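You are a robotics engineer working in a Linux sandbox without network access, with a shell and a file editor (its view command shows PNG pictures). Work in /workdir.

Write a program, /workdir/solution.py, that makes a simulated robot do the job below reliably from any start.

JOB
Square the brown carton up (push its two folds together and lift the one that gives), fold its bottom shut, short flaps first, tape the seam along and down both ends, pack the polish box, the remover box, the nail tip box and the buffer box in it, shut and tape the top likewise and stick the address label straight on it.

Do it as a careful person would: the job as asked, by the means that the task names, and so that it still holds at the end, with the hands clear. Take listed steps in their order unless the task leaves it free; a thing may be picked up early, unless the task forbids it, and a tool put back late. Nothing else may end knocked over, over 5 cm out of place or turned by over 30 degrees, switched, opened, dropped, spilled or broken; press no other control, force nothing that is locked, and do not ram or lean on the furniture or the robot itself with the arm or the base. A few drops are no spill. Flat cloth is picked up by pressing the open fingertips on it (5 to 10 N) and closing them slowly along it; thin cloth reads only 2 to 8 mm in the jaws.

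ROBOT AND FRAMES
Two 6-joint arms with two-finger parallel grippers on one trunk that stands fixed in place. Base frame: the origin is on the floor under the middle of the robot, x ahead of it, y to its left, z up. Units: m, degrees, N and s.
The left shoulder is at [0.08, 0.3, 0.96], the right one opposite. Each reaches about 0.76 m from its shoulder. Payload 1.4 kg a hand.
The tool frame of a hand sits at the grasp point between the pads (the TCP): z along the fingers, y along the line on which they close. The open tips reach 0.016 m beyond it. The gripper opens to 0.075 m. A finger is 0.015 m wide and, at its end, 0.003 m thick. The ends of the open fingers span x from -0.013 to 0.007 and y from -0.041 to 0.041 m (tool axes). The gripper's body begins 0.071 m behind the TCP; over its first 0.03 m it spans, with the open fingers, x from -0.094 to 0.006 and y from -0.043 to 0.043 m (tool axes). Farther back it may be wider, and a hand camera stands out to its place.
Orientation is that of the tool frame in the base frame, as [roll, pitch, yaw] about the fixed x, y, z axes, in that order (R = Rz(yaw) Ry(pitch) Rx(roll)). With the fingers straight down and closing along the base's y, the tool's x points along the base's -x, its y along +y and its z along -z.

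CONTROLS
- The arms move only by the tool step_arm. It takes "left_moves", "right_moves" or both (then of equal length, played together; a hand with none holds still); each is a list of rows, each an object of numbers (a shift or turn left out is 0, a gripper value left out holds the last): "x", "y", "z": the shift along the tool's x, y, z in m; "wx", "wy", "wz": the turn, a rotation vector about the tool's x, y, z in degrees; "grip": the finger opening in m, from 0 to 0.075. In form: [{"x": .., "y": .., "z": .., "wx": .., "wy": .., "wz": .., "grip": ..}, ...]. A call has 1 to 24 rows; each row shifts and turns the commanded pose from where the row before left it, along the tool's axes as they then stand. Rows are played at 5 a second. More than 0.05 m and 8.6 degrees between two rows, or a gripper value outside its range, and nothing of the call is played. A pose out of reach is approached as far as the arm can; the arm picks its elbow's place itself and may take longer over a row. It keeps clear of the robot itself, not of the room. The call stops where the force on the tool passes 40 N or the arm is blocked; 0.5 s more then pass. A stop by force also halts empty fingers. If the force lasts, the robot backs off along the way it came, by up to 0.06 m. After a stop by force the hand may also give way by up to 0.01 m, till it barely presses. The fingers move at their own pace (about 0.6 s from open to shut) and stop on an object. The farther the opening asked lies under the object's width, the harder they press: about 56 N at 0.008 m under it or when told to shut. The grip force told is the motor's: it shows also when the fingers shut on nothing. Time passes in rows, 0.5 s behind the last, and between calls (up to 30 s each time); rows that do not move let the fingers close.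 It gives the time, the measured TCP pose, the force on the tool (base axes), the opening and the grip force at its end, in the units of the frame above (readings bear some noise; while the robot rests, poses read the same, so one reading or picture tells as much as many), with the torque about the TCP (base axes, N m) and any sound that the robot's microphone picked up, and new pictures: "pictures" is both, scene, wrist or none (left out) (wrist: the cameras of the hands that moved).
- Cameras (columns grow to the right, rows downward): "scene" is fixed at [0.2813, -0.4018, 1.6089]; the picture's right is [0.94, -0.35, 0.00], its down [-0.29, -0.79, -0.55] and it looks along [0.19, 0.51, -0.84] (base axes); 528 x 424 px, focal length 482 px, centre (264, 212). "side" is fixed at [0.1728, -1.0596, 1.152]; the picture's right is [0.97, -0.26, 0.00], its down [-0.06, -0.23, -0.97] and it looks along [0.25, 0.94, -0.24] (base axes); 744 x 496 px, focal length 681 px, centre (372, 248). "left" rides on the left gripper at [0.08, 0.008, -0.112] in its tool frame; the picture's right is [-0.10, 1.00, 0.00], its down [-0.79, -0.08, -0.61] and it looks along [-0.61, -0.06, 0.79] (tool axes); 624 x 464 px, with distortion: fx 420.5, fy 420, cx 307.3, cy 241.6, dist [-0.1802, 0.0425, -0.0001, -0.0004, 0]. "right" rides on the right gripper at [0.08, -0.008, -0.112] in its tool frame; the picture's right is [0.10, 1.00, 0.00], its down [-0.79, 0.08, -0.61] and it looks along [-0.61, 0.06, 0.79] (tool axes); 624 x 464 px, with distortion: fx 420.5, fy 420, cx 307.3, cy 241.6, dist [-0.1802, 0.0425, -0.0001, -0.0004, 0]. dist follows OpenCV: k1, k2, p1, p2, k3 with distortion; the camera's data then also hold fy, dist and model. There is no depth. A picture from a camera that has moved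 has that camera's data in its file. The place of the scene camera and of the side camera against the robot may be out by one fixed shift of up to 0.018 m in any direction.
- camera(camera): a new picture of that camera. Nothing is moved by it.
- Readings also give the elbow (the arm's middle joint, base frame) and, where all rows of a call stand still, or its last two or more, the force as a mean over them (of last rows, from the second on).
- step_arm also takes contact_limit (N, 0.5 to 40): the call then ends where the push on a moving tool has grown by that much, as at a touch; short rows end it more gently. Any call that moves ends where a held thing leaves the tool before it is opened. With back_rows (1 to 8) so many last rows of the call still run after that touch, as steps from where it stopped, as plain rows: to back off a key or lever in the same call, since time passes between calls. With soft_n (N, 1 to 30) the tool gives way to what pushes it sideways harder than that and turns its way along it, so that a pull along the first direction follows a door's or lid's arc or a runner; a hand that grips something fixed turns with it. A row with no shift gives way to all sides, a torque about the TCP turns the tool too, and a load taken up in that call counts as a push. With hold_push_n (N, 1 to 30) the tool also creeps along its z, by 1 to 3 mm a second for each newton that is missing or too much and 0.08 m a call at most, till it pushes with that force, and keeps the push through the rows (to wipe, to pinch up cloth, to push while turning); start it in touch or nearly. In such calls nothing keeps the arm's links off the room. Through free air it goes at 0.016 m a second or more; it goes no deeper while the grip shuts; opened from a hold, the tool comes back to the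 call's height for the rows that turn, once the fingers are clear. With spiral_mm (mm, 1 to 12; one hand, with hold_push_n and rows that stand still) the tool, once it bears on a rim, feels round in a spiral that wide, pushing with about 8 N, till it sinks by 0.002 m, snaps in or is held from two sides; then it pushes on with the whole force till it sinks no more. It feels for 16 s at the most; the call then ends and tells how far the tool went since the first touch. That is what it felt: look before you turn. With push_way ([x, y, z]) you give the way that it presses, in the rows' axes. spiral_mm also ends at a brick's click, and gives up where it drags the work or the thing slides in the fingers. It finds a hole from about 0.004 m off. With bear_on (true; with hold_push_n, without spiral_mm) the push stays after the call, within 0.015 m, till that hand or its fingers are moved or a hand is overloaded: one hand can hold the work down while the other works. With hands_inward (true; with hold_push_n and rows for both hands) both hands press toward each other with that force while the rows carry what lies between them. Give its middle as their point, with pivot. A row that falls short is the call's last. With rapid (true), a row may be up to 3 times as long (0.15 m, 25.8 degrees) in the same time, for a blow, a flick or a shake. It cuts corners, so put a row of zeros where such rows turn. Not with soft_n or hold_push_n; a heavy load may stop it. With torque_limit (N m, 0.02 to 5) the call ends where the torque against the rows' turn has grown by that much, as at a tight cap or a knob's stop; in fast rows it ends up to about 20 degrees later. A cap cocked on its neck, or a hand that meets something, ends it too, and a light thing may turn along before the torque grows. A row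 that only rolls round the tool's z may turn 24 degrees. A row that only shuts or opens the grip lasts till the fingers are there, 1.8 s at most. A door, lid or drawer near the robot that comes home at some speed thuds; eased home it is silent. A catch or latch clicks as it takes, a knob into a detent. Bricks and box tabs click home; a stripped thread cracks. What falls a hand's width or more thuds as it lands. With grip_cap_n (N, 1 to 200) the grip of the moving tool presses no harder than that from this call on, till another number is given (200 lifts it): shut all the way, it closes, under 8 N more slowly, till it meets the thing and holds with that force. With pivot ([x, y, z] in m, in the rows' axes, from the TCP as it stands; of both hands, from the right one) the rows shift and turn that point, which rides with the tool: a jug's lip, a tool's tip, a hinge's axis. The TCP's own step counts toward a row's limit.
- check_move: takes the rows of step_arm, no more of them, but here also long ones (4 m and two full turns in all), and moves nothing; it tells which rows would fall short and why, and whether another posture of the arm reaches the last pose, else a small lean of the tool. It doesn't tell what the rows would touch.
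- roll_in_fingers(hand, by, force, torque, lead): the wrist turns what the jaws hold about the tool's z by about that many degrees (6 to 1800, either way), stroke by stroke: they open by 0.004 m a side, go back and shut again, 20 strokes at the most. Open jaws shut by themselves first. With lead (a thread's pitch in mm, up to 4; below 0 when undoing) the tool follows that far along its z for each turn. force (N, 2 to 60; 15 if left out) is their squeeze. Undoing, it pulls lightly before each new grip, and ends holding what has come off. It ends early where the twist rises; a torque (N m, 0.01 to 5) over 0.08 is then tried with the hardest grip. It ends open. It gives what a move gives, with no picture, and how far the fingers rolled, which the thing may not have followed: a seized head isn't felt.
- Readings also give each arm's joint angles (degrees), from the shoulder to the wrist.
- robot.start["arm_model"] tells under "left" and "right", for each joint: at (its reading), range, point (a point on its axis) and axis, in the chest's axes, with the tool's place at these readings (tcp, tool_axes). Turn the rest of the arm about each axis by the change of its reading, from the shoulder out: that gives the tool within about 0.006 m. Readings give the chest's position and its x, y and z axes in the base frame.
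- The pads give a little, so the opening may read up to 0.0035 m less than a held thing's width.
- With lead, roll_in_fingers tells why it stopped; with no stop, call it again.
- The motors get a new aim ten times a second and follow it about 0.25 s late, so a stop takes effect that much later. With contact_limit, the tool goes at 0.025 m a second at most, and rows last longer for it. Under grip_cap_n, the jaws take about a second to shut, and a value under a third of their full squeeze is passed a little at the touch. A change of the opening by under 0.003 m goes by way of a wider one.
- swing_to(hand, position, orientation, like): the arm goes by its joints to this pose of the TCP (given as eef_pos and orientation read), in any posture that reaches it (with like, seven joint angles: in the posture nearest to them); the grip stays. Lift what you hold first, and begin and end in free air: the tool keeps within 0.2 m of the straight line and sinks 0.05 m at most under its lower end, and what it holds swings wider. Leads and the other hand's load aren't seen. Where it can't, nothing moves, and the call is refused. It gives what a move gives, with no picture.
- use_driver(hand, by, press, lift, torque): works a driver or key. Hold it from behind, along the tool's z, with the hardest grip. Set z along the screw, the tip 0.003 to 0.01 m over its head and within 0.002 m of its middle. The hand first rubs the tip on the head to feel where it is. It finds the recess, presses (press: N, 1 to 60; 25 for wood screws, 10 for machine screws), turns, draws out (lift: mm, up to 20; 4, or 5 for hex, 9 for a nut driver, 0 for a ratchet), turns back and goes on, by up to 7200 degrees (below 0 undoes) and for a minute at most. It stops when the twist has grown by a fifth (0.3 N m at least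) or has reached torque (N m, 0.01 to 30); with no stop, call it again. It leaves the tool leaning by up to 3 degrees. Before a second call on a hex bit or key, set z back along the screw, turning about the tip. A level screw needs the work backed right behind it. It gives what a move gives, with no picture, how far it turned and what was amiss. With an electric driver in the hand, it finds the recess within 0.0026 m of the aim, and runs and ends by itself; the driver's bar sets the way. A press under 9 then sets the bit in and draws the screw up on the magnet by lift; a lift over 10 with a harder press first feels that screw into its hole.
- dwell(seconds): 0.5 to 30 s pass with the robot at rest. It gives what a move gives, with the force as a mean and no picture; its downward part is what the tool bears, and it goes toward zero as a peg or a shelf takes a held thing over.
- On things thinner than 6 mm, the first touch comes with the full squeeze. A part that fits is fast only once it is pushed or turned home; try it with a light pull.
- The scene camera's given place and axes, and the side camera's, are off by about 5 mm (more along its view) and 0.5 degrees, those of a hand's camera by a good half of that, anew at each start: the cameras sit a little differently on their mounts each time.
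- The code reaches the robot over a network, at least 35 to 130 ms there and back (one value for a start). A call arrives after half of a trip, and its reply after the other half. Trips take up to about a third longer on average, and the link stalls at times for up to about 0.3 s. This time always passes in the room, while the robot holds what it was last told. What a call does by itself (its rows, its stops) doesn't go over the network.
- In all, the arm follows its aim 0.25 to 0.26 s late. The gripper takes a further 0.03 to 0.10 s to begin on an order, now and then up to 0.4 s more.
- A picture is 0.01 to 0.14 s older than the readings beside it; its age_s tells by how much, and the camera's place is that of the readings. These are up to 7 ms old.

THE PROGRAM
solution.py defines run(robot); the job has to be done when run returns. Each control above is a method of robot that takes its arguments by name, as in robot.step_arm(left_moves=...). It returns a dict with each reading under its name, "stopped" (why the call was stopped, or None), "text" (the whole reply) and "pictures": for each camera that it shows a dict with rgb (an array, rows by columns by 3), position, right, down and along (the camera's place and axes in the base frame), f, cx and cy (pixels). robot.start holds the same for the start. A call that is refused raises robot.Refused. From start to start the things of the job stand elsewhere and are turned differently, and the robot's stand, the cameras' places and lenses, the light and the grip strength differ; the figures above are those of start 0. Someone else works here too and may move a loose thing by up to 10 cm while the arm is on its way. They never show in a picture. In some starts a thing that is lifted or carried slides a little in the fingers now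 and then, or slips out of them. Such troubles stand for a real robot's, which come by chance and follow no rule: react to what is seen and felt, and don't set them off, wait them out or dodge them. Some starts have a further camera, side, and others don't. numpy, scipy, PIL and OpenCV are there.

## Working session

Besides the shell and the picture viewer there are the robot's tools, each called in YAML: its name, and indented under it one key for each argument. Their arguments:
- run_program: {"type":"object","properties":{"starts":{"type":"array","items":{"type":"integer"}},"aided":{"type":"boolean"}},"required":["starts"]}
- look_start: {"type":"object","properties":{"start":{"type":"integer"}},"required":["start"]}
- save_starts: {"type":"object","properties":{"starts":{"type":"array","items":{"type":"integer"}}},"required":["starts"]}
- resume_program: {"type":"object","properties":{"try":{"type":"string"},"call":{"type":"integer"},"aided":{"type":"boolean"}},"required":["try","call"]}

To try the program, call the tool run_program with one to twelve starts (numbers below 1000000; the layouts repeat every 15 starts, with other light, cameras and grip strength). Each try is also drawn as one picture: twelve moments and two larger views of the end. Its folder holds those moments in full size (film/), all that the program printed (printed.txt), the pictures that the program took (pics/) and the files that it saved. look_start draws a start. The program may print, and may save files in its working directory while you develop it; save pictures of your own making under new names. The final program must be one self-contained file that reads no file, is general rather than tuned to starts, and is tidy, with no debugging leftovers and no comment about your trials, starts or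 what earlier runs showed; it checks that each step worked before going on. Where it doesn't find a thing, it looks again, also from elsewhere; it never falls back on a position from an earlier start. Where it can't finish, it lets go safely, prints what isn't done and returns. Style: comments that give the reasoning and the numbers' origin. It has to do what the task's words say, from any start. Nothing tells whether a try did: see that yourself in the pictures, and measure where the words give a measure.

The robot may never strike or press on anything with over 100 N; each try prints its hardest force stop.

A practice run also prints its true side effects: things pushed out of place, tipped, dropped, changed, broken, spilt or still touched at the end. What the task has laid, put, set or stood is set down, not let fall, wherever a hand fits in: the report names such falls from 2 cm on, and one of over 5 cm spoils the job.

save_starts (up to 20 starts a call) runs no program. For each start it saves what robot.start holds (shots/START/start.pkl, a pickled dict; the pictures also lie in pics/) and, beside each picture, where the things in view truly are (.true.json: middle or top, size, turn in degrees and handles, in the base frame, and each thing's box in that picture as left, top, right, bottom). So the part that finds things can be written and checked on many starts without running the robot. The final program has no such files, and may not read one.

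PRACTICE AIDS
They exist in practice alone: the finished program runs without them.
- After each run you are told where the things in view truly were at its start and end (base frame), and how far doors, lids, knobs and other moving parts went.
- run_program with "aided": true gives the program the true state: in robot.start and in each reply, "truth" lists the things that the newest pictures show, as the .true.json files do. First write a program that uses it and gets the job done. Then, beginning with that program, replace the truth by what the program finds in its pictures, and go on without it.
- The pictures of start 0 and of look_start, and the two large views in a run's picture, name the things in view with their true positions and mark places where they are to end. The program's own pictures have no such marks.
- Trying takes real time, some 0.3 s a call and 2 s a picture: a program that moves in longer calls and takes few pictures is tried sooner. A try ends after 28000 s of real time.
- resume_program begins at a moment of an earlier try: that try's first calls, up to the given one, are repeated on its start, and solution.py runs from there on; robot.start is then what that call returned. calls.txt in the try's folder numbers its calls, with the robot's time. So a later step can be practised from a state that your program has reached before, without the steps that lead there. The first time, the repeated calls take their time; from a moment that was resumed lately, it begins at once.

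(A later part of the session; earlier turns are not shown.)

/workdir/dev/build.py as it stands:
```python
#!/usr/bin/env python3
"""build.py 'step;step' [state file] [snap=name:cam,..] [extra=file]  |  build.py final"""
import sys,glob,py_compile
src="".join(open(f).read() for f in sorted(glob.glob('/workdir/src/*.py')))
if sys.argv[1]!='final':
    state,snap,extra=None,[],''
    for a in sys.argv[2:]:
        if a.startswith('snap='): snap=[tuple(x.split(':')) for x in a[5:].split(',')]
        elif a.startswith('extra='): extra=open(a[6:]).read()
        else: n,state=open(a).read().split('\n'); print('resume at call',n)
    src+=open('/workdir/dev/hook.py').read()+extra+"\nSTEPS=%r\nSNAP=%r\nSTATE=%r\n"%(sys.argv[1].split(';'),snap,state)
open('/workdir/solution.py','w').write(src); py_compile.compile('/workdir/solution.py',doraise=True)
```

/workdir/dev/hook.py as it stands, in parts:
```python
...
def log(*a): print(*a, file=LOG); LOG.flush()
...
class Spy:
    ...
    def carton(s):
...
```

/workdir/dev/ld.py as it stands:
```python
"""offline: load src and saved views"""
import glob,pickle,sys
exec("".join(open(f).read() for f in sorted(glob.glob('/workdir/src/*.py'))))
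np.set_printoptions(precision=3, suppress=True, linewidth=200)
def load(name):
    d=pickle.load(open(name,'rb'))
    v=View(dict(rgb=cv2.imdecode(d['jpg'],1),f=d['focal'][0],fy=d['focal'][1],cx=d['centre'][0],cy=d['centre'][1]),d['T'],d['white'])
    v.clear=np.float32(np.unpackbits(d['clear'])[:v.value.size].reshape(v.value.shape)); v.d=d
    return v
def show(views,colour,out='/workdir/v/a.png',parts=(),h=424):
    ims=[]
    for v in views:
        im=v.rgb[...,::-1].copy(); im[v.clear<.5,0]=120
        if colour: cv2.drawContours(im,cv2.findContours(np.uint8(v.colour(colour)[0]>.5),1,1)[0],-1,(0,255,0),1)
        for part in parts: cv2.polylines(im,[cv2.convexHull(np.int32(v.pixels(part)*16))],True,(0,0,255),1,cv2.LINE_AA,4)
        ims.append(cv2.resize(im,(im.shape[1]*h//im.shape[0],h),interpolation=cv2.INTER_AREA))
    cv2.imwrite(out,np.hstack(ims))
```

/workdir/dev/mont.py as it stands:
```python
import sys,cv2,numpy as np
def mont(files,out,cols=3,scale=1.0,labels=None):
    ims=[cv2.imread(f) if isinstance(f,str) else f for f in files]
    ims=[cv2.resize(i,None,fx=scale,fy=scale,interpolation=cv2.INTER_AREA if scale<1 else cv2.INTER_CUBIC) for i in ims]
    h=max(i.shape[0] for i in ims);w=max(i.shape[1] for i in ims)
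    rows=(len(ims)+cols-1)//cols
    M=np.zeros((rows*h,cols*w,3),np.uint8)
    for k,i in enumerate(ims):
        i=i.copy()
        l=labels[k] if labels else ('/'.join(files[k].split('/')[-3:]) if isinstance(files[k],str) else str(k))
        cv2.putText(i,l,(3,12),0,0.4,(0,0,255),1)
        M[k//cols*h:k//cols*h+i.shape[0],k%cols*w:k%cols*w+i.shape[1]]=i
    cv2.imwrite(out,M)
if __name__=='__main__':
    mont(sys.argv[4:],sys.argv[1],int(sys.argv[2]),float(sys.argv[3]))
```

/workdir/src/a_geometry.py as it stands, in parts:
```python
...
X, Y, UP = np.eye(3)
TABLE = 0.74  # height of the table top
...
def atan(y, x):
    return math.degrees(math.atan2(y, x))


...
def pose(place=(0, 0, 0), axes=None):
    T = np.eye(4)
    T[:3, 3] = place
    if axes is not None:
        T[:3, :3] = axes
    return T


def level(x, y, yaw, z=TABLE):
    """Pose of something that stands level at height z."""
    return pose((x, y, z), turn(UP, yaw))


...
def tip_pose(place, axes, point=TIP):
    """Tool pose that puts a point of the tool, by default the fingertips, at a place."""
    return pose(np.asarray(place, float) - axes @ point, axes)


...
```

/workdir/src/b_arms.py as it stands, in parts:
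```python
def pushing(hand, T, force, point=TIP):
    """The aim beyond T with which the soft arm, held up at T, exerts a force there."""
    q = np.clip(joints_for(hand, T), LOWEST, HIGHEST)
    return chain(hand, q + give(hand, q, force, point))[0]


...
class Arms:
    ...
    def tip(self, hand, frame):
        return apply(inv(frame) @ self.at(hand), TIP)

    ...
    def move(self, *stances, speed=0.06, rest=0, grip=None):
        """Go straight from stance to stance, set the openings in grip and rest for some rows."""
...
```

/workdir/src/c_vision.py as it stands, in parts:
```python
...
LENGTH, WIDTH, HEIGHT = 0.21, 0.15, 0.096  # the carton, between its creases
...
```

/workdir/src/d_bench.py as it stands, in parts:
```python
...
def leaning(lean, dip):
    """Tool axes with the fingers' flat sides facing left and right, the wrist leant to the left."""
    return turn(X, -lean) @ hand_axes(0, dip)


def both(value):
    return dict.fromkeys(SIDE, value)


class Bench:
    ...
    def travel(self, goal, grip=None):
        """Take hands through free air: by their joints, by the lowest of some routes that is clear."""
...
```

run_program:
  starts: [1,4,6]
  aided: true

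```text
start 1: the program ran to its end; ended at 230 s after 133 calls; force stops 3, the hardest at 40 N; side effects: none; picture: runs/045_start1/film.png
truly, at the start (base frame, m): brown carton middle [0.499, -0.104, 0.742], turned -88.0 degrees; polish box middle [0.562, 0.319, 0.763], turned 178.0 degrees; brown carton inside top [0.457, -0.106, 0.818], turned -88.0 degrees; remover box middle [0.559, 0.236, 0.765], turned 178.0 degrees; nail tip box middle [0.439, 0.323, 0.757], turned 178.0 degrees; buffer box middle [0.436, 0.24, 0.759], turned 178.0 degrees; address label middle [0.481, 0.129, 0.821], turned 178.0 degrees; brown carton left bottom flap middle [0.416, -0.077, 0.748], turned to 0.0 degrees (shut 90.0, open 0.0); brown carton front bottom flap middle [0.413, -0.107, 0.742], turned to 0.0 degrees (shut 90.0, open 0.0); label feeder middle [0.48, 0.091, 0.783], turned 178.0 degrees; brown carton back bottom flap middle [0.418, -0.257, 0.751], turned to 0.0 degrees (shut 90.0, open 0.0); brown carton left wall middle [0.498, -0.074, 0.748], turned to 2.0 degrees (shut 90.0, open 0.0); green work board middle [0.503, 0.196, 0.743], turned 178.0 degrees; brown carton right bottom flap middle [0.423, -0.287, 0.744], turned to -0.0 degrees (shut 90.0, open 0.0); brown carton back wall middle [0.504, -0.254, 0.751], turned to 178.0 degrees (shut 90.0, open 0.0); brown carton right wall middle [0.506, -0.284, 0.744], turned to 2.0 degrees (shut 90.0, open 0.0)
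truly, at the end (base frame, m): brown carton middle [0.466, -0.197, 0.742], turned -94.0 degrees; polish box middle [0.562, 0.319, 0.763], turned 178.0 degrees; brown carton inside top [0.424, -0.194, 0.818], turned -94.0 degrees; remover box middle [0.559, 0.236, 0.765], turned 178.0 degrees; nail tip box middle [0.439, 0.322, 0.757], turned 178.0 degrees; buffer box middle [0.436, 0.24, 0.759], turned 178.0 degrees; address label middle [0.48, 0.127, 0.821], turned 178.0 degrees; brown carton back bottom flap middle [0.372, -0.31, 0.835], turned to 0.3 degrees (shut 90.0, open 0.0); brown carton left bottom flap middle [0.387, -0.145, 0.79], turned to -0.1 degrees (shut 90.0, open 0.0); brown carton right bottom flap middle [0.373, -0.357, 0.787], turned to 0.2 degrees (shut 90.0, open 0.0); brown carton back wall middle [0.458, -0.316, 0.836], turned to 143.2 degrees (shut 90.0, open 0.0); brown carton left wall middle [0.469, -0.151, 0.79], turned to 36.8 degrees (shut 90.0, open 0.0); brown carton right wall middle [0.455, -0.362, 0.787], turned to 36.8 degrees (shut 90.0, open 0.0); brown carton front bottom flap middle [0.38, -0.191, 0.742], turned to 0.7 degrees (shut 90.0, open 0.0); brown carton back top flap middle [0.544, -0.322, 0.836], turned to 0.0 degrees (shut 90.0, open 0.0); brown carton right top flap middle [0.537, -0.368, 0.787], turned to -0.0 degrees (shut 90.0, open 0.0)
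truly, parts that move: brown carton left bottom flap turns from 90 (shut) to 0 (open) degrees: 0 at the start, -0.3 to 0 on the way, -0.1 at the end; brown carton front bottom flap turns from 90 (shut) to 0 (open) degrees: 0 at the start, 0 to 0.8 on the way, 0.7 at the end; brown carton back bottom flap turns from 90 (shut) to 0 (open) degrees: 0 at the start, 0 to 0.3 on the way, 0.3 at the end; brown carton left wall turns from 90 (shut) to 0 (open) degrees: 2 at the start, 2 to 91.3 on the way, 36.8 at the end; brown carton right bottom flap turns from 90 (shut) to 0 (open) degrees: -0 at the start, -0.1 to 0.3 on the way, 0.2 at the end; brown carton back wall turns from 90 (shut) to 0 (open) degrees: 178 at the start, 88.7 to 178 on the way, 143.2 at the end; brown carton right wall turns from 90 (shut) to 0 (open) degrees: 2 at the start, 2 to 91.3 on the way, 36.8 at the end; brown carton back top flap turns from 90 (shut) to 0 (open) degrees: 0 at the start, 0 to 0 on the way, 0 at the end
FAILED square_up Trouble('the carton does not stay open')
C[ 0.462 -0.256  0.789] y-4 p-0 r0 w37 bB0 fB1 lB-0 rB0 bT0 rT-0

start 4: the program ran to its end; ended at 236 s after 129 calls; force stops 0; side effects: none; picture: runs/045_start4/film.png
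truly, at the start (base frame, m): brown carton middle [0.455, -0.071, 0.742], turned -72.0 degrees; polish box middle [0.424, 0.329, 0.763], turned -77.0 degrees; brown carton inside top [0.415, -0.084, 0.818], turned -72.0 degrees; remover box middle [0.505, 0.347, 0.765], turned -77.0 degrees; nail tip box middle [0.451, 0.209, 0.757], turned -77.0 degrees; buffer box middle [0.532, 0.227, 0.759], turned -77.0 degrees; address label middle [0.629, 0.297, 0.821], turned -77.0 degrees; brown carton left bottom flap middle [0.367, -0.068, 0.748], turned to 0.0 degrees (shut 90.0, open 0.0); brown carton front bottom flap middle [0.372, -0.098, 0.742], turned to 0.0 degrees (shut 90.0, open 0.0); brown carton left wall middle [0.445, -0.043, 0.748], turned to 2.0 degrees (shut 90.0, open 0.0); green work board middle [0.558, 0.302, 0.743], turned -77.0 degrees; brown carton back bottom flap middle [0.418, -0.241, 0.751], turned to 0.0 degrees (shut 90.0, open 0.0); brown carton left top flap middle [0.524, -0.018, 0.748], turned to 0.0 degrees (shut 90.0, open 0.0); brown carton right bottom flap middle [0.431, -0.268, 0.744], turned to -0.0 degrees (shut 90.0, open 0.0); brown carton front top flap middle [0.537, -0.045, 0.742], turned to 0.0 degrees (shut 90.0, open 0.0); brown carton back wall middle [0.501, -0.214, 0.751], turned to 178.0 degrees (shut 90.0, open 0.0)
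truly, at the end (base frame, m): brown carton middle [0.499, -0.048, 0.742], turned -88.0 degrees; polish box middle [0.424, 0.329, 0.763], turned -77.0 degrees; brown carton inside top [0.457, -0.05, 0.818], turned -88.0 degrees; remover box middle [0.505, 0.347, 0.765], turned -77.0 degrees; nail tip box middle [0.451, 0.209, 0.757], turned -77.0 degrees; buffer box middle [0.532, 0.227, 0.759], turned -77.0 degrees; address label middle [0.629, 0.297, 0.821], turned -77.0 degrees; brown carton left bottom flap middle [0.416, -0.021, 0.748], turned to -0.1 degrees (shut 90.0, open 0.0); brown carton right bottom flap middle [0.423, -0.231, 0.744], turned to -0.0 degrees (shut 90.0, open 0.0); brown carton front bottom flap middle [0.413, -0.051, 0.742], turned to 0.5 degrees (shut 90.0, open 0.0); brown carton back bottom flap middle [0.418, -0.201, 0.751], turned to 0.3 degrees (shut 90.0, open 0.0); brown carton left wall middle [0.498, -0.018, 0.748], turned to 2.0 degrees (shut 90.0, open 0.0); brown carton right wall middle [0.506, -0.228, 0.744], turned to 2.0 degrees (shut 90.0, open 0.0); brown carton back wall middle [0.505, -0.198, 0.751], turned to 178.0 degrees (shut 90.0, open 0.0); red tape gun middle [0.492, -0.44, 0.775], turned -1.0 degrees; brown carton left top flap middle [0.581, -0.015, 0.748], turned to -0.0 degrees (shut 90.0, open 0.0)
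truly, parts that move: brown carton left bottom flap turns from 90 (shut) to 0 (open) degrees: 0 at the start, -0.1 to 0 on the way, -0.1 at the end; brown carton front bottom flap turns from 90 (shut) to 0 (open) degrees: 0 at the start, 0 to 0.5 on the way, 0.5 at the end; brown carton left wall turns from 90 (shut) to 0 (open) degrees: 2 at the start, 2 to 2 on the way, 2 at the end; brown carton back bottom flap turns from 90 (shut) to 0 (open) degrees: 0 at the start, 0 to 0.3 on the way, 0.3 at the end; brown carton left top flap turns from 90 (shut) to 0 (open) degrees: 0 at the start, 0 to 0 on the way, -0 at the end; brown carton right bottom flap turns from 90 (shut) to 0 (open) degrees: -0 at the start, -0 to -0 on the way, -0 at the end; brown carton front top flap turns from 90 (shut) to 0 (open) degrees: 0 at the start, 0 to 0 on the way, 0 at the end; brown carton back wall turns from 90 (shut) to 0 (open) degrees: 178 at the start, 178 to 178 on the way, 178 at the end
FAILED square_up Trouble('the carton does not stay open')
C[ 0.502 -0.123  0.747] y2 p-0 r0 w2 bB0 fB0 lB-0 rB-0 lT-0

start 6: the program ran to its end; ended at 270 s after 138 calls; force stops 3, the hardest at 40 N; side effects: none; picture: runs/045_start6/film.png
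truly, at the start (base frame, m): brown carton middle [0.379, -0.102, 0.742], turned -99.0 degrees; polish box middle [0.382, 0.11, 0.763], turned -14.0 degrees; brown carton inside top [0.338, -0.096, 0.818], turned -99.0 degrees; remover box middle [0.402, 0.191, 0.765], turned -14.0 degrees; nail tip box middle [0.502, 0.081, 0.757], turned -14.0 degrees; buffer box middle [0.522, 0.162, 0.759], turned -14.0 degrees; address label middle [0.501, 0.28, 0.821], turned -14.0 degrees; brown carton left bottom flap middle [0.303, -0.059, 0.748], turned to 0.0 degrees (shut 90.0, open 0.0); brown carton front bottom flap middle [0.294, -0.088, 0.742], turned to 0.0 degrees (shut 90.0, open 0.0); brown carton left wall middle [0.384, -0.073, 0.748], turned to 2.0 degrees (shut 90.0, open 0.0); brown carton back bottom flap middle [0.27, -0.236, 0.751], turned to 0.0 degrees (shut 90.0, open 0.0); brown carton back wall middle [0.355, -0.25, 0.751], turned to 178.0 degrees (shut 90.0, open 0.0); brown carton left top flap middle [0.466, -0.086, 0.748], turned to 0.0 degrees (shut 90.0, open 0.0); brown carton front top flap middle [0.465, -0.117, 0.742], turned to 0.0 degrees (shut 90.0, open 0.0); brown carton right bottom flap middle [0.269, -0.267, 0.744], turned to -0.0 degrees (shut 90.0, open 0.0); brown carton right wall middle [0.35, -0.28, 0.744], turned to 2.0 degrees (shut 90.0, open 0.0)
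truly, at the end (base frame, m): brown carton middle [0.285, -0.083, 0.864], turned -107.0 degrees; polish box middle [0.382, 0.11, 0.763], turned -14.0 degrees; brown carton inside top [0.359, -0.105, 0.906], turned -107.0 degrees; remover box middle [0.402, 0.191, 0.765], turned -14.0 degrees; nail tip box middle [0.502, 0.081, 0.757], turned -14.0 degrees; buffer box middle [0.522, 0.162, 0.759], turned -14.0 degrees; address label middle [0.501, 0.28, 0.821], turned -14.0 degrees; brown carton right bottom flap middle [0.331, -0.198, 0.946], turned to -0.1 degrees (shut 90.0, open 0.0); brown carton left bottom flap middle [0.392, 0.007, 0.946], turned to 0.1 degrees (shut 90.0, open 0.0); brown carton right wall middle [0.331, -0.198, 0.864], turned to 97.0 degrees (shut 90.0, open 0.0); brown carton front bottom flap middle [0.286, -0.083, 0.95], turned to 0.5 degrees (shut 90.0, open 0.0); brown carton left wall middle [0.392, 0.007, 0.864], turned to 97.0 degrees (shut 90.0, open 0.0); brown carton back bottom flap middle [0.437, -0.109, 0.95], turned to 0.3 degrees (shut 90.0, open 0.0); brown carton right top flap middle [0.331, -0.198, 0.782], turned to -0.0 degrees (shut 90.0, open 0.0); brown carton back wall middle [0.437, -0.109, 0.864], turned to 83.0 degrees (shut 90.0, open 0.0); brown carton left top flap middle [0.391, 0.006, 0.782], turned to 0.5 degrees (shut 90.0, open 0.0)
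truly, parts that move: brown carton left bottom flap turns from 90 (shut) to 0 (open) degrees: 0 at the start, 0 to 0.1 on the way, 0.1 at the end; brown carton front bottom flap turns from 90 (shut) to 0 (open) degrees: 0 at the start, 0 to 1 on the way, 0.5 at the end; brown carton left wall turns from 90 (shut) to 0 (open) degrees: 2 at the start, 2 to 135.1 on the way, 97 at the end; brown carton back bottom flap turns from 90 (shut) to 0 (open) degrees: 0 at the start, 0 to 0.3 on the way, 0.3 at the end; brown carton back wall turns from 90 (shut) to 0 (open) degrees: 178 at the start, 45 to 178 on the way, 83 at the end; brown carton left top flap turns from 90 (shut) to 0 (open) degrees: 0 at the start, 0 to 5.1 on the way, 0.5 at the end; brown carton front top flap turns from 90 (shut) to 0 (open) degrees: 0 at the start, 0 to 1.2 on the way, 1.1 at the end; brown carton right bottom flap turns from 90 (shut) to 0 (open) degrees: -0 at the start, -0.1 to -0 on the way, -0.1 at the end
C[ 0.361 -0.096  0.864] y-17 p90 r0 w97 bB0 fB0 lB0 rB-0 lT0 rT-0
```

```bash
cd /workdir && cat > dev/lg.sh <<'EOF'
#!/bin/bash
# lg.sh RUN_startN [from-regex] [max lines] [width]
f=/workdir/runs/$1/log.txt
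awk -v p="${2:-.}" '$0 ~ p {s=1} s' $f | grep -v -e '^#[0-9]* t[0-9]* travel.*[^a-zA-Z] *$' -e 'sighting' | sed -E 's/ [bflr][BT]-?0\b//g; s/<[a-z_]+:[0-9]+//; s/ w0\b//g; s/ [0-9.]+s( true|$)/\1/' | head -${3:-60} | cut -c1-${4:-200}
EOF
chmod +x dev/lg.sh; dev/lg.sh 045_start4 . 48
```

```text
== survey (call 0)
#1 t2 survey:830 L[.348 .185 .948] e[0 0 0] F[0 1 0] R[.259 -.083 .989] e[0 0 0] F[0 -1 1] | C[.478 -.143 .747] y18 p-0 r0 w2 
   fit1 fit_carton:758 card m0.97 0.476 -0.130 18.0 true C[ 0.478 -0.142  0.746] y18 p1 r-0 w2
   fit14 fit_carton:758 card m0.97 0.476 -0.130 18.0 true C[ 0.478 -0.142  0.746] y18 p1 r-0 w2
   fit17 find_box:895 pink m0.70 0.423 0.336 -76.9 true ([0.424, 0.329, 0.763], -77.0)
   fit18 find_box:895 teal m0.68 0.502 0.352 -76.2 true ([0.505, 0.347, 0.765], -77.0)
   fit19 find_box:895 purple m0.60 0.447 0.215 -78.4 true ([0.451, 0.209, 0.757], -77.0)
   fit20 find_box:895 yellow m0.50 0.529 0.234 -74.2 true ([0.532, 0.227, 0.759], -77.0)
   fit21 find_label:900 white m0.45 0.619 0.305 11.6 true ([0.629, 0.297, 0.821], -77.0)
   fit22 find_gun:911 red m0.06 0.258 -0.509 13.2 true ([0.398, -0.456, 0.775], -1.0)
== square_up (call 42)
   search open_folds:968 0.0424 -0.000357 -11.2 -0.03 27.9 15.1 83.3 66 cost 1.31
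   fit23 fit_carton:758 card m0.80 0.481 -0.146 17.7 true C[ 0.478 -0.143  0.747] y18 p-0 r0 w2
#47 t88 open_folds:978 L[.394 .029 .761] e[1 1 1] F[1 1 2] R[.512 -.341 .763] e[1 0 1] F[0 1 0] | C[.478 -.143 .746] y18 p0 r0 w2 
#48 t90 open_folds:979 L[.394 .026 .739] e[-9 18 0] F[0 8 14] R[.511 -.329 .74 ] e[10 -10 3] F[0 -3 3] | C[.478 -.142 .746] y18 p-0 r0 w2 
#49 t93 open_folds:982 L[.441 .041 .738] e[-16 11 -5] F[-2 5 6] R[.497 -.32 .741] e[4 -15 -1] F[1 -5 -1] | C[.496 -.133 .747] y8 p-0 r0 w2 
#50 t96 open_folds:989 L[.452 .036 .741] e[-16 48 -32] F[-3 21 2] R[.494 -.314 .756] e[16 -61 -3] F[2 -21 1] | C[.5 -.134 .754] y6 p-0 r-2 w2 
#51 t100 open_folds:990 L[.451 .041 .739] e[-7 10 -4] F[0 6 4] R[.501 -.303 .839] e[9 -30 6] F[2 -11 2] | C[.502 -.125 .795] y7 p-1 r-15 w2 
#52 t102 open_folds:992 L[.451 .042 .738] e[-6 7 -2] F[-4 6 5] R[.497 -.321 .747] e[2 -11 0] F[-1 -3 0] | C[.501 -.134 .749] y6 p0 r-1 w2 
#53 t104 square_up:935 L[.451 .062 .787] e[0 0 -1] F[-3 1 1] R[.499 -.34 .797] e[2 0 0] F[1 0 -2] | C[.501 -.134 .746] y6 p0 r0 w2 
   fit24 fit_carton:758 card m1.00 0.505 -0.136 5.8 1.9 true C[ 0.501 -0.134  0.746] y6 p0 r0 w2
   search open_folds:968 0.000901 -0.000444 -0.3 -0.03 28 14.4 84.4 70.3 cost 0.00
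   fit25 fit_carton:758 card m0.80 0.504 -0.137 6.3 true C[ 0.501 -0.134  0.746] y6 p0 r0 w2
   fit26 fit_carton:758 card m0.99 0.506 -0.136 6.0 true C[ 0.501 -0.134  0.747] y6 p-0 r0 w2
#66 t124 open_folds:978 L[.456 .051 .76 ] e[0 -2 0] F[1 0 0] R[.496 -.332 .764] e[0 1 1] F[-3 0 1] | C[.501 -.134 .746] y6 p0 r0 w2 
#67 t126 open_folds:979 L[.456 .046 .738] e[-4 14 1] F[-1 6 10] R[.496 -.318 .74 ] e[4 -9 2] F[2 -3 2] | C[.501 -.131 .746] y6 p0 r0 w2 
#68 t128 open_folds:982 L[.457 .044 .738] e[-3 13 -4] F[0 7 6] R[.494 -.318 .741] e[3 -14 0] F[2 -6 0] | C[.5 -.131 .747] y5 p0 r0 w2 
#69 t131 open_folds:989 L[.46 .039 .741] e[-10 55 -37] F[-5 23 2] R[.485 -.311 .755] e[11 -66 -7] F[2 -24 1] | C[.497 -.133 .755] y4 p-0 r-2 w2 
#70 t135 open_folds:990 L[.459 .044 .738] e[-1 13 -5] F[1 7 7] R[.496 -.301 .838] e[7 -31 5] F[2 -12 3] | C[.501 -.124 .795] y5 p-1 r-15 w2 
#71 t137 open_folds:992 L[.459 .044 .738] e[0 8 -2] F[0 5 5] R[.494 -.32 .746] e[2 -10 0] F[-3 -2 0] | C[.502 -.132 .75 ] y5 p-0 r-1 w2 
#72 t139 square_up:935 L[.459 .063 .787] e[0 -1 0] F[0 0 0] R[.495 -.338 .796] e[1 2 -1] F[0 0 -1] | C[.501 -.132 .746] y5 p0 r0 w2 
   fit27 fit_carton:758 card m0.99 0.506 -0.134 5.0 1.6 true C[ 0.501 -0.133  0.747] y5 p-0 r0 w2
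   search open_folds:968 0.0023 0.00348 -0.614 -0.03 28.3 14.2 81.5 71.5 cost 0.01
   fit28 fit_carton:758 card m0.78 0.505 -0.134 5.5 true C[ 0.501 -0.132  0.746] y5 p0 r0 w2
   fit29 fit_carton:758 card m0.99 0.506 -0.134 5.2 true C[ 0.501 -0.133  0.747] y5 p-0 r0 w2
#85 t157 open_folds:978 L[.459 .054 .761] e[-1 -2 1] F[2 -1 0] R[.494 -.33 .763] e[0 1 1] F[0 2 1] | C[.501 -.132 .746] y5 p0 r0 w2 
#86 t159 open_folds:979 L[.458 .051 .738] e[-3 16 1] F[1 7 12] R[.494 -.313 .74 ] e[3 -5 2] F[1 -2 0] | C[.502 -.126 .746] y5 p-0 r0 w2 
#87 t161 open_folds:982 L[.458 .052 .739] e[-5 13 -4] F[0 7 6] R[.491 -.311 .741] e[2 -14 0] F[1 -4 -2] | C[.5 -.125 .747] y4 p1 r0 w2 
#88 t164 open_folds:989 L[.462 .044 .741] e[-8 59 -41] F[0 26 3] R[.485 -.303 .756] e[12 -73 -9] F[2 -25 1] | C[.499 -.126 .755] y3 p-1 r-2 w2 
#89 t168 open_folds:990 L[.462 .05 .739] e[-2 14 -5] F[0 8 7] R[.494 -.295 .837] e[6 -33 4] F[1 -13 4] | C[.503 -.118 .795] y4 p-1 r-15 w2 
#90 t170 open_folds:992 L[.462 .051 .738] e[-1 8 -2] F[-1 5 6] R[.493 -.313 .749] e[3 -9 2] F[-1 -2 0] | C[.503 -.126 .751] y4 p1 r-1 w2 
#91 t172 square_up:935 L[.462 .071 .787] e[0 0 -2] F[0 0 0] R[.495 -.332 .798] e[2 1 -1] F[0 0 0] | C[.503 -.126 .746] y4 p0 r0 w2 
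   fit30 fit_carton:758 card m1.00 0.508 -0.128 4.0 1.7 true C[ 0.503 -0.127  0.747] y4 p-0 r0 w2
   search open_folds:968 -0.000204 0.000624 -0.252 -0.0292 29.1 13.3 81.3 72 cost 0.00
   fit31 fit_carton:758 card m0.77 0.506 -0.129 4.6 true C[ 0.503 -0.126  0.746] y4 p0 r0 w2
   fit32 fit_carton:758 card m1.00 0.508 -0.128 4.1 true C[ 0.503 -0.127  0.747] y4 p-0 r0 w2
#104 t190 open_folds:978 L[.466 .062 .759] e[1 0 -1] F[-3 1 0] R[.493 -.325 .764] e[1 0 2] F[-1 0 2] | C[.503 -.126 .746] y4 p0 r0 w2 
#105 t192 open_folds:979 L[.464 .058 .738] e[-2 16 1] F[-3 9 8] R[.493 -.306 .74 ] e[3 -5 1] F[-1 -2 2] | C[.504 -.119 .747] y3 p-0 r0 w2 
```

```bash
cd /workdir && dev/lg.sh 045_start1 find_box 34 170; echo; dev/lg.sh 045_start6 find_box 200 170 | grep -v -e 'open_folds:97[89]' -e 'open_folds:982' -e 'open_folds:992' -e square_up:
```

```text
   fit17 find_box:895 pink m0.51 0.557 0.320 -2.2 true ([0.562, 0.319, 0.763], 178.0)
   fit18 find_box:895 teal m0.53 0.552 0.238 -1.8 true ([0.559, 0.236, 0.765], 178.0)
   fit19 find_box:895 purple m0.51 0.435 0.327 -3.3 true ([0.439, 0.323, 0.757], 178.0)
   fit20 find_box:895 yellow m0.53 0.431 0.243 -3.2 true ([0.436, 0.24, 0.759], 178.0)
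   fit21 find_label:900 white m0.53 0.472 0.134 -92.4 true ([0.481, 0.129, 0.821], 178.0)
   fit22 find_gun:911 red m0.78 0.442 -0.488 5.9 true ([0.447, -0.481, 0.775], 6.0)
== square_up (call 42)
   search open_folds:968 -0.0156 -0.05 1.08 -0.0294 19.9 0 86.2 84 cost 7.80 !!
   fit23 fit_carton:758 card m0.86 0.498 -0.182 1.1 true C[ 0.502 -0.179  0.746] y2 p-1 r1 w2
#47 t81 open_folds:978 L[.466 .011 .761] e[0 1 1] F[-2 2 0] R[.473 -.378 .763] e[0 0 1] F[-1 0 1] | C[.502 -.179 .746] y2 p1 r0 w2 
#48 t83 open_folds:979 L[.465 -.003 .736] e[-4 13 1] F[-3 7 3] R[.476 -.37 .742] e[5 -15 4] F[2 -5 3] | C[.503 -.183 .746] y2 p1 r0 w2 
#49 t87 open_folds:982 L[.459 -.025 .74 ] e[7 41 -2] F[5 13 19] R[.464 -.392 .742] e[5 6 1] F[-2 2 2] | C[.504 -.199 .747] y4 p1 r1 w2 
#50 t90 open_folds:989 L[.458 -.033 .744] e[-3 85 -31] F[0 28 14] R[.455 -.386 .756] e[13 -42 -3] F[1 -16 0] | C[.499 -.204 .753] y3 p3 r-1 w2 
#51 t94 open_folds:990 L[.459 -.032 .742] e[7 32 1] F[5 10 17] R[.461 -.384 .834] e[2 -18 3] F[2 -6 1] | C[.501 -.204 .793] y4 p1 r-13 w2 
#52 t97 open_folds:992 L[.458 -.033 .742] e[7 27 3] F[2 12 16] R[.461 -.406 .748] e[1 -2 1] F[-2 0 1] | C[.501 -.21 .747] y4 p1 r0 w2 
#53 t98 square_up:935 L[.459 -.012 .793] e[0 1 0] F[1 -1 -1] R[.46 -.426 .796] e[-1 0 -2] F[1 0 -1] 
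   fit24 fit_carton:758 card m0.93 0.500 -0.212 3.1 1.4 true C[ 0.501 -0.21   0.747] y4 p0 r-0 w2
   search open_folds:968 0.002 -0.0405 -1.06 -0.0287 27.2 1.02 83.5 72.9 cost 1.62 !!
   fit25 fit_carton:758 card m0.78 0.499 -0.215 3.6 true C[ 0.501 -0.21   0.747] y4 p-1 r0 w2
   fit26 fit_carton:758 card m0.95 0.499 -0.212 3.3 true C[ 0.501 -0.21   0.747] y4 p0 r-0 w2
#66 t116 open_folds:978 L[.459 -.02 .761] e[0 1 1] F[-3 2 1] R[.482 -.409 .762] e[0 -1 -1] F[-2 1 1] | C[.501 -.21 .747] y4 p1 r0 w2 
#67 t118 open_folds:979 L[.463 -.036 .737] e[-1 10 2] F[3 0 2] R[.483 -.404 .747] e[6 -19 9] F[-2 -4 19] | C[.502 -.216 .747] y4 p1 r0 w2 
#68 t121 open_folds:982 L[.461 -.04 .736] e[-6 40 -6] F[-1 2 2] R[.486 -.414 .75 ] e[10 2 10] F[0 0 0] | C[.506 -.226 .747] y5 p1 r0 w2 STOP stopped in row 15 (left hand)
#69 t123 square_up:935 L[.459 -.023 .784] e[-1 -2 -2] F[4 -2 0] R[.483 -.431 .796] e[-3 3 -4] F[0 -1 -2] | C[.505 -.225 .747] y5 p1 r0 w2 
   fit27 fit_carton:758 card m0.96 0.504 -0.226 4.1 1.9 true C[ 0.505 -0.225  0.747] y5 p-0 r0 w2
   search open_folds:968 -0.00458 -0.0261 -2.09 -0.0249 27 11.4 83.8 70.8 cost 0.19
   fit28 fit_carton:758 card m0.76 0.503 -0.230 4.8 true C[ 0.505 -0.225  0.747] y5 p1 r0 w2
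   fit29 fit_carton:758 card m0.96 0.504 -0.226 4.0 true C[ 0.505 -0.225  0.747] y5 p-0 r0 w2
#82 t141 open_folds:978 L[.465 -.039 .759] e[-1 -3 -1] F[-4 3 0] R[.489 -.419 .76 ] e[-4 3 -2] F[-1 1 0] | C[.505 -.225 .747] y5 p1 r0 w2 
#83 t143 open_folds:979 L[.464 -.047 .735] e[-5 11 -1] F[-2 6 6] R[.489 -.414 .747] e[1 -15 10] F[-2 -4 21] | C[.506 -.226 .747] y5 p-0 r-0 w2 
#84 t145 open_folds:982 L[.463 -.053 .735] e[-5 30 -7] F[1 14 15] R[.487 -.418 .748] e[12 -1 8] F[-1 0 12] | C[.506 -.229 .747] y5 p1 r0 w2 
#85 t147 open_folds:989 L[.464 -.05 .736] e[-10 94 -53] F[2 1 3] R[.491 -.418 .75 ] e[41 -75 -6] F[1 0 0] | C[.506 -.229 .747] y5 p0 r0 w2 STOP stopped in row 4 (left han
#86 t148 square_up:935 L[.463 -.035 .785] e[0 -5 -2] F[0 -1 0] R[.487 -.435 .797] e[-4 3 -4] F[0 0 -1] | C[.504 -.229 .747] y5 p1 r0 w2 
   fit30 fit_carton:758 card m0.97 0.503 -0.230 4.4 2.1 true C[ 0.504 -0.229  0.747] y5 p-0 r-0 w2

   fit17 find_box:895 pink m0.60 0.376 0.111 -15.3 true ([0.382, 0.11, 0.763], -14.0)
   fit18 find_box:895 teal m0.59 0.399 0.191 -14.9 true ([0.402, 0.191, 0.765], -14.0)
   fit19 find_box:895 purple m0.51 0.494 0.077 -15.5 true ([0.502, 0.081, 0.757], -14.0)
   fit20 find_box:895 yellow m0.47 0.517 0.156 -14.7 true ([0.522, 0.162, 0.759], -14.0)
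   fit21 find_label:900 white m0.44 0.498 0.276 76.7 true ([0.501, 0.28, 0.821], -14.0)
   fit22 find_gun:911 red m0.88 0.332 -0.507 -8.2 true ([0.343, -0.498, 0.775], -6.0)
== square_up (call 43)
   search open_folds:968 0.0108 -0.00461 -3.25 0.0034 27.9 14.9 85.3 83.9 cost 0.00
   fit23 fit_carton:758 card m0.75 0.366 -0.182 -10.4 true C[ 0.367 -0.176  0.747] y-9 p-0 r0 w2
   fit24 fit_carton:758 card m0.99 0.366 -0.181 -11.0 true C[ 0.367 -0.176  0.746] y-9 p-0 r0 w2
#55 t100 open_folds:989 L[.413 -.013 .74 ] e[5 47 -25] F[3 20 1] R[.333 -.356 .758] e[-14 -51 -7] F[-3 -19 1] | C[.371 -.176 .755] y-12 p1 r1 w8 
#56 t104 open_folds:990 L[.415 -.008 .738] e[-3 12 -3] F[0 7 4] R[.341 -.329 .833] e[-5 -12 0] F[-1 -4 0] | C[.374 -.16 .792] y-11 p0 r0 w40 
#57 t107 open_folds:994 L[.416 -.008 .738] e[-3 8 -1] F[-2 4 2] R[.366 -.219 .889] e[-7 -10 2] F[-2 -2 5] | C[.386 -.106 .82 ] y-11 p-0 r1 w91 
   search set_creases:1016 0.39 -0.214 -14.3 60 55 85.3 83.9 cost 0.00
#58 t109 set_creases:1019 L[.42 -.04 .739] e[1 73 -1] F[3 0 1] R[.369 -.261 .889] e[-4 52 0] F[-2 -2 0] | C[.39 -.143 .819] y-11 p-0 r-0 w88 STOP stopped in row 6 (left h
   fit25 fit_carton:758 card m0.98 0.407 -0.184 -0.9 30.1 true C[ 0.409 -0.18   0.783] y0 p-0 r0 w31 fB1 lT1
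   search open_folds:968 0.0003 -0.000347 -0.31 0 27.9 15 83.6 83.8 cost 0.00
   fit26 fit_carton:758 card m0.79 0.410 -0.183 -1.5 true C[ 0.409 -0.18   0.783] y0 p0 r0 w31 lT1
   fit27 fit_carton:758 card m0.98 0.409 -0.184 -1.2 true C[ 0.409 -0.18   0.783] y0 p-0 r0 w31 fB1
#75 t136 open_folds:989 L[.409 -.006 .738] e[-6 23 -8] F[1 11 10] R[.407 -.346 .81 ] e[4 -12 0] F[1 -6 3] | C[.409 -.167 .784] y0 p0 r1 w32 lT1 
#76 t140 open_folds:990 L[.409 -.005 .738] e[-5 18 -5] F[2 10 9] R[.408 -.331 .832] e[3 -6 0] F[2 -5 3] | C[.41 -.16 .794] y0 p-0 r1 w42 lT1 
#77 t143 open_folds:994 L[.409 -.005 .738] e[-4 13 -2] F[0 9 10] R[.412 -.218 .888] e[1 -3 1] F[-2 -4 0] | C[.411 -.104 .821] y1 p0 r0 w92 lT1 
   search set_creases:1016 0.411 -0.219 -1.55 60 55 83.6 83.8 cost 0.00
#78 t144 set_creases:1019 L[.411 -.009 .738] e[-3 105 -2] F[2 2 5] R[.412 -.236 .888] e[1 84 0] F[-1 -1 0] | C[.412 -.116 .819] y0 p-0 r-0 w87 lT1 STOP stopped in row 3 (
   fit28 fit_carton:758 card m0.97 0.390 -0.161 -5.0 33.6 true C[ 0.392 -0.157  0.787] y-4 p-0 r1 w35 lT1
   search open_folds:968 -0.00453 -0.0156 2.21 -0.00173 27.3 15.3 84.5 84.2 cost 0.00
   fit29 fit_carton:758 card m0.76 0.392 -0.161 -5.3 true C[ 0.392 -0.157  0.787] y-4 p-0 r0 w35 fB1 lT1
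   fit30 fit_carton:758 card m0.97 0.391 -0.161 -5.4 true C[ 0.391 -0.157  0.787] y-4 p-0 r0 w35 fB1
#95 t172 open_folds:989 L[.4 .004 .737] e[2 27 -8] F[0 18 16] R[.376 -.33 .818] e[-1 -6 -1] F[0 -4 3] 
#96 t175 open_folds:990 L[.4 .004 .738] e[3 23 -6] F[2 15 13] R[.377 -.322 .831] e[-1 -4 -2] F[-1 -3 1] | C[.393 -.151 .794] y-3 p-0 r1 w42 fB1 lT1 
#97 t179 open_folds:994 L[.4 .004 .737] e[4 17 -3] F[4 14 15] R[.385 -.213 .887] e[-2 -4 0] F[-2 -4 0] | C[.397 -.098 .821] y-3 p-0 r0 w90 fB1 lT1 
   search set_creases:1016 0.391 -0.214 -3.15 60 55 84.5 84.2 cost 0.00
#98 t180 set_creases:1019 L[.4 -.008 .738] e[5 101 -2] F[2 -1 1] R[.384 -.23 .887] e[-3 85 -2] F[-1 -1 0] | C[.395 -.113 .82 ] y-3 p-0 r-0 w89 fB1 lT1 STOP stopped in row
   fit31 fit_carton:758 card m0.96 0.378 -0.147 -8.4 36.1 true C[ 0.379 -0.143  0.789] y-7 p0 r1 w37
   search open_folds:968 0.0184 -0.00176 -3.59 0.0063 28.1 14.4 85.2 83.6 cost 0.00
   fit32 fit_carton:758 card m0.72 0.381 -0.146 -8.4 true C[ 0.379 -0.143  0.789] y-7 p0 r1 w37 lT1
   fit33 fit_carton:758 card m0.95 0.379 -0.146 -8.5 true C[ 0.379 -0.143  0.789] y-7 p0 r1 w37
#115 t207 open_folds:989 L[.418 .019 .738] e[-13 18 -4] F[-2 10 7] R[.366 -.308 .825] e[-5 -9 -1] F[-1 -5 4] 
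#116 t211 open_folds:990 L[.418 .019 .738] e[-13 17 -3] F[2 8 7] R[.367 -.303 .832] e[-5 -9 -1] F[0 -5 2] | C[.388 -.133 .794] y-8 p-0 r1 w42 fT1 lT1 
#117 t214 open_folds:994 L[.42 .019 .737] e[-12 11 -1] F[-2 6 3] R[.389 -.191 .887] e[-7 -6 0] F[-3 -4 0] | C[.399 -.08 .82 ] y-7 p-0 r0 w94 lT5 
   search set_creases:1016 0.406 -0.191 -12.1 60 55 85.2 83.6 cost 0.00
#118 t217 set_creases:1019 L[.432 -.078 .738] e[-1 13 -2] F[-1 10 8] R[.393 -.289 .888] e[-1 1 0] F[2 0 1] | C[.41 -.174 .819] y-10 p-0 r-0 w91 lT1 
#119 t221 set_creases:1020 R[.402 -.298 .891] e[0 -6 21] F[2 -1 15] | C[.412 -.171 .818] y-10 p-0 r0 w96 fT1 lT1 
#120 t222 set_creases:1022 L[.438 -.052 .776] e[-1 -1 -3] F[4 -1 -1] | C[.412 -.171 .818] y-10 p-0 r-0 w97 lT1 
#122 t232 set_creases:1025 R[.423 -.201 .856] e[-2 -18 51] F[2 -5 24] | C[.422 -.124 .798] y-9 p0 r-2 w135 fT1 
#123 t237 set_creases:1026 R[.398 -.323 .933] e[2 4 -2] F[1 1 0] | C[.411 -.187 .819] y-9 p-0 r0 w88 fT1 
   fit34 fit_carton:758 card m0.96 0.411 -0.194 -10.5 87.8 true C[ 0.411 -0.187  0.819] y-9 p0 r0 w88 lT1
== stand_bottom_up (call 127)
   search tip_over:1054 55.6 40.1 cost 0.00
   search work_spot:1081 0.378 -0.105 cost 0.00
   search tip_over:1064 0.378 -0.105 -10.1 43 88 cost 0.00
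#129 t251 tip_over:1068 L[.401 -.081 .807] e[7 21 -18] F[1 13 1] R[.362 -.292 .815] e[9 -16 -14] F[-2 -12 -1] | C[.413 -.184 .819] y-9 p-0 r0 w90 lT1 
#130 t254 tip_over:1070 L[.384 .005 .915] e[8 17 -16] F[2 9 -1] R[.36 -.209 .927] e[9 -15 -10] F[0 -10 0] | C[.396 -.099 .902] y-5 p50 r2 w90 lT1 
#131 t260 tip_over:1073 L[.383 .005 .921] e[1 17 -14] F[2 10 0] R[.361 -.21 .921] e[0 -13 -14] F[-1 -10 0] | C[.369 -.096 .889] y-8 p109 r2 w91 lT1 
#132 t261 tip_over:1073 L[.384 .005 .921] e[1 17 -14] F[2 10 -1] R[.361 -.21 .921] e[0 -13 -14] F[-2 -10 -1] 
#133 t263 tip_over:1075 L[.381 .004 .897] e[-2 17 -9] F[0 11 4] R[.355 -.208 .895] e[-5 -12 -11] F[-3 -11 5] | C[.366 -.097 .868] y-12 p97 r0 w98 
#134 t265 tip_over:1076 L[.396 .027 .889] e[0 -1 1] F[-3 0 -1] R[.349 -.231 .898] e[1 5 -2] F[0 1 0] | C[.361 -.096 .864] y-17 p90 r0 w97 
   fit35 fit_carton:758 card m0.92 0.362 -0.098 -18.4 96.4 0.7 0.7 -1.8 -5.6 1.2 -2.7 true C[ 0.361 -0.096  0.864] y-17 p90 r0 w97
```

```bash
cd /workdir && grep -h -o 'STOP.*' runs/045_start[16]/log.txt; dev/mont.py v/a.png 1 0.85 runs/045_start1/fit020.jpg runs/045_start4/fit025.jpg runs/045_start4/fit022.jpg 2>&1 || python3 dev/mont.py v/a.png 1 0.85 runs/045_start1/fit020.jpg runs/045_start4/fit025.jpg runs/045_start4/fit022.jpg
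```

```text
STOP stopped in row 15 (left hand): the force on the tool passed its limit at 40 N (the reading 
STOP stopped in row 4 (left hand): the force on the tool passed its limit at 40 N (the readings 
STOP stopped in row 3 (left hand): the force on the tool passed its limit at 40 N (the readings 
STOP stopped in row 6 (left hand): the force on the tool passed its limit at 40 N (the readings 
STOP stopped in row 3 (left hand): the force on the tool passed its limit at 40 N (the readings 
STOP stopped in row 3 (left hand): the force on the tool passed its limit at 40 N (the readings 
bash: line 140: dev/mont.py: Permission denied
```

View /workdir/v/a.png

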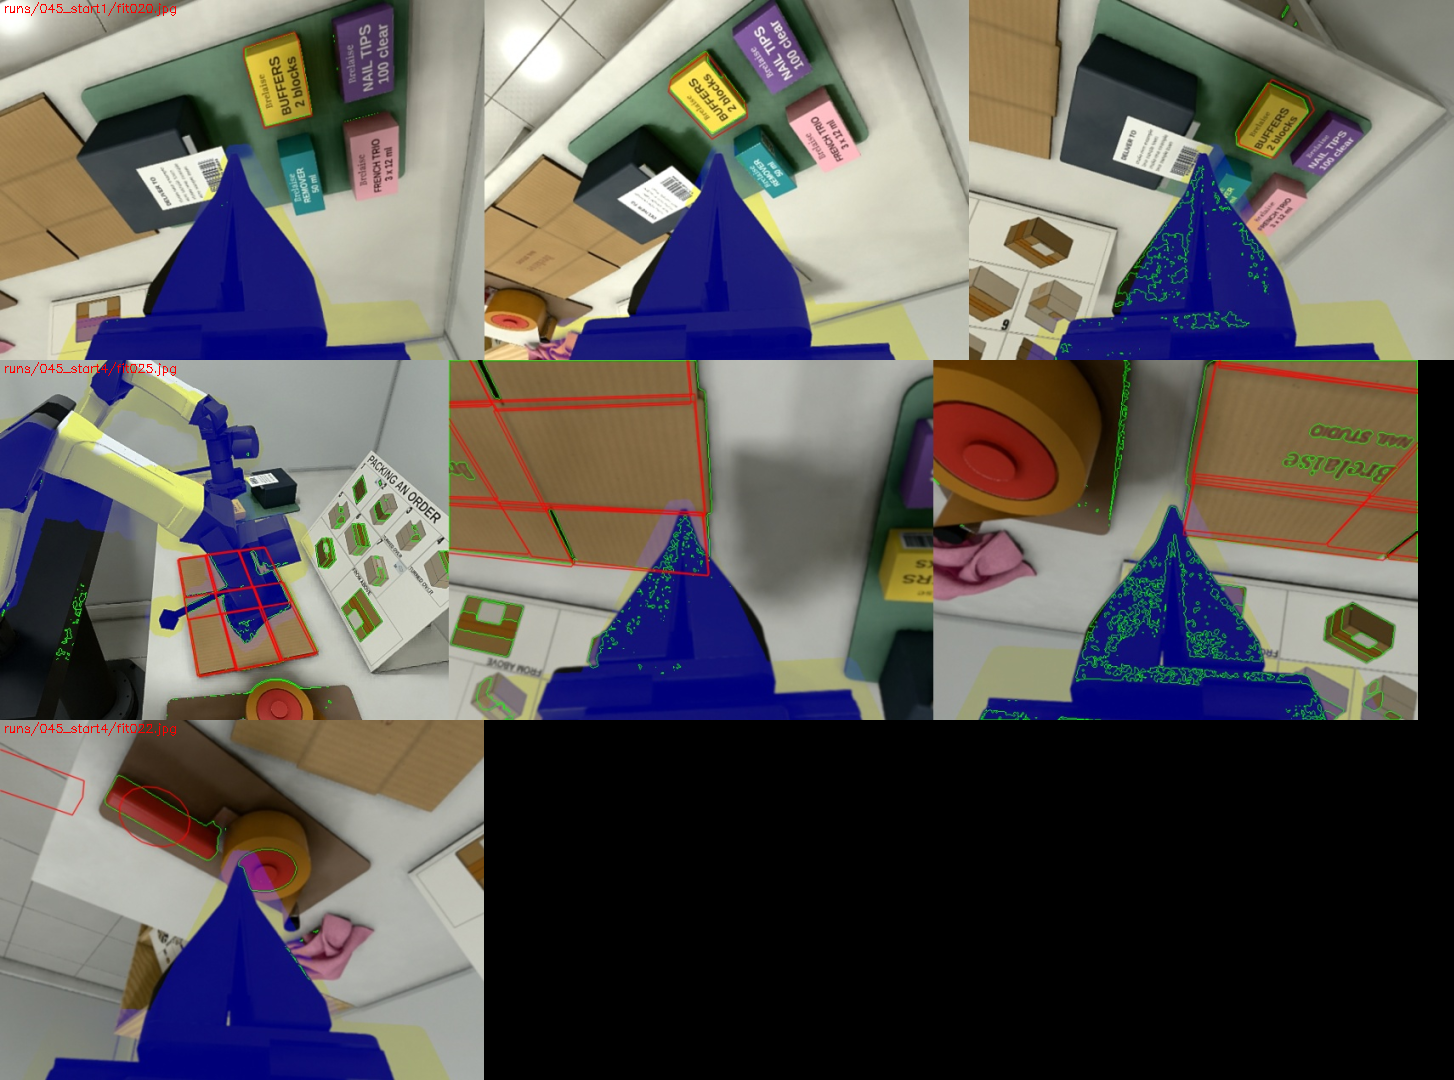

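```bash
cd /workdir && chmod +x dev/*.py
cat > dev/x1.py <<'EOF'
def exp(job):
    arms=job.arms
    K=SPY.carton()[0]
    def wall_now():
        K=SPY.carton()[0]
        return level(K[0,3]+.003,K[1,3]-.002,atan(-K[0,1],K[1,1]))@pose((-.02,WIDTH/2,0))
    def st(wall,f,ll,rl,zl,zr,out=0):
        left=wall@tip_pose((0,LENGTH/2+.001+out,zl),leaning(ll,80))
        right=wall@tip_pose((0,-LENGTH/2-.003-WIDTH-out,zr),leaning(-rl,80))
        return {"left":pushing("left",left,-f*wall[:3,1]-min(f,2)*UP),"right":pushing("right",right,f*wall[:3,1])}
    wall=job.carton.spot@pose((-.02,WIDTH/2,0))
    job.travel(st(wall,0,28,15,.06,.06,.012),both(0.0))
    for rl,zr in ((15,.004),(15,.006),(15,.008),(15,.010),(25,.005),(25,.007),(-3,.002)):
        arms.move(st(wall,0,28,rl,.02,.02,.012),st(wall,0,28,rl,.001,zr,.012),st(wall,3,28,rl,0,zr),rest=2)
        out=[]
        for f in (10,14,18,22,26):
            try: arms.move(st(wall,f,28,rl,0,zr+.001*(f>10)),rest=2)
            except Trouble as e: out.append('stop'); break
            SPY.carton(); out.append("%d:F%.0f z%.1f/%.1f w%.1f"%(f,-arms.reply["right_ft_force"][1],(arms.tip("left",pose())[2]-TABLE)*1e3,(arms.tip("right",pose())[2]-TABLE)*1e3,SPY.w))
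            if SPY.w>3.5 or abs(arms.reply["right_ft_force"][1])<f/3: break
        log("RES",rl,zr,*out)
        arms.move(st(wall,0,28,rl,0,zr),st(wall,0,28,rl,.002,zr,.012),st(wall,0,28,rl,.02,.02,.012),rest=5)
        if SPY.carton()[0] is not None: wall=wall_now()
        log("RES after w%.1f"%SPY.w)
EOF
dev/build.py 'exp(job)' runs/045_start4/state_survey.txt extra=dev/x1.py
```

```text
resume at call 42
```

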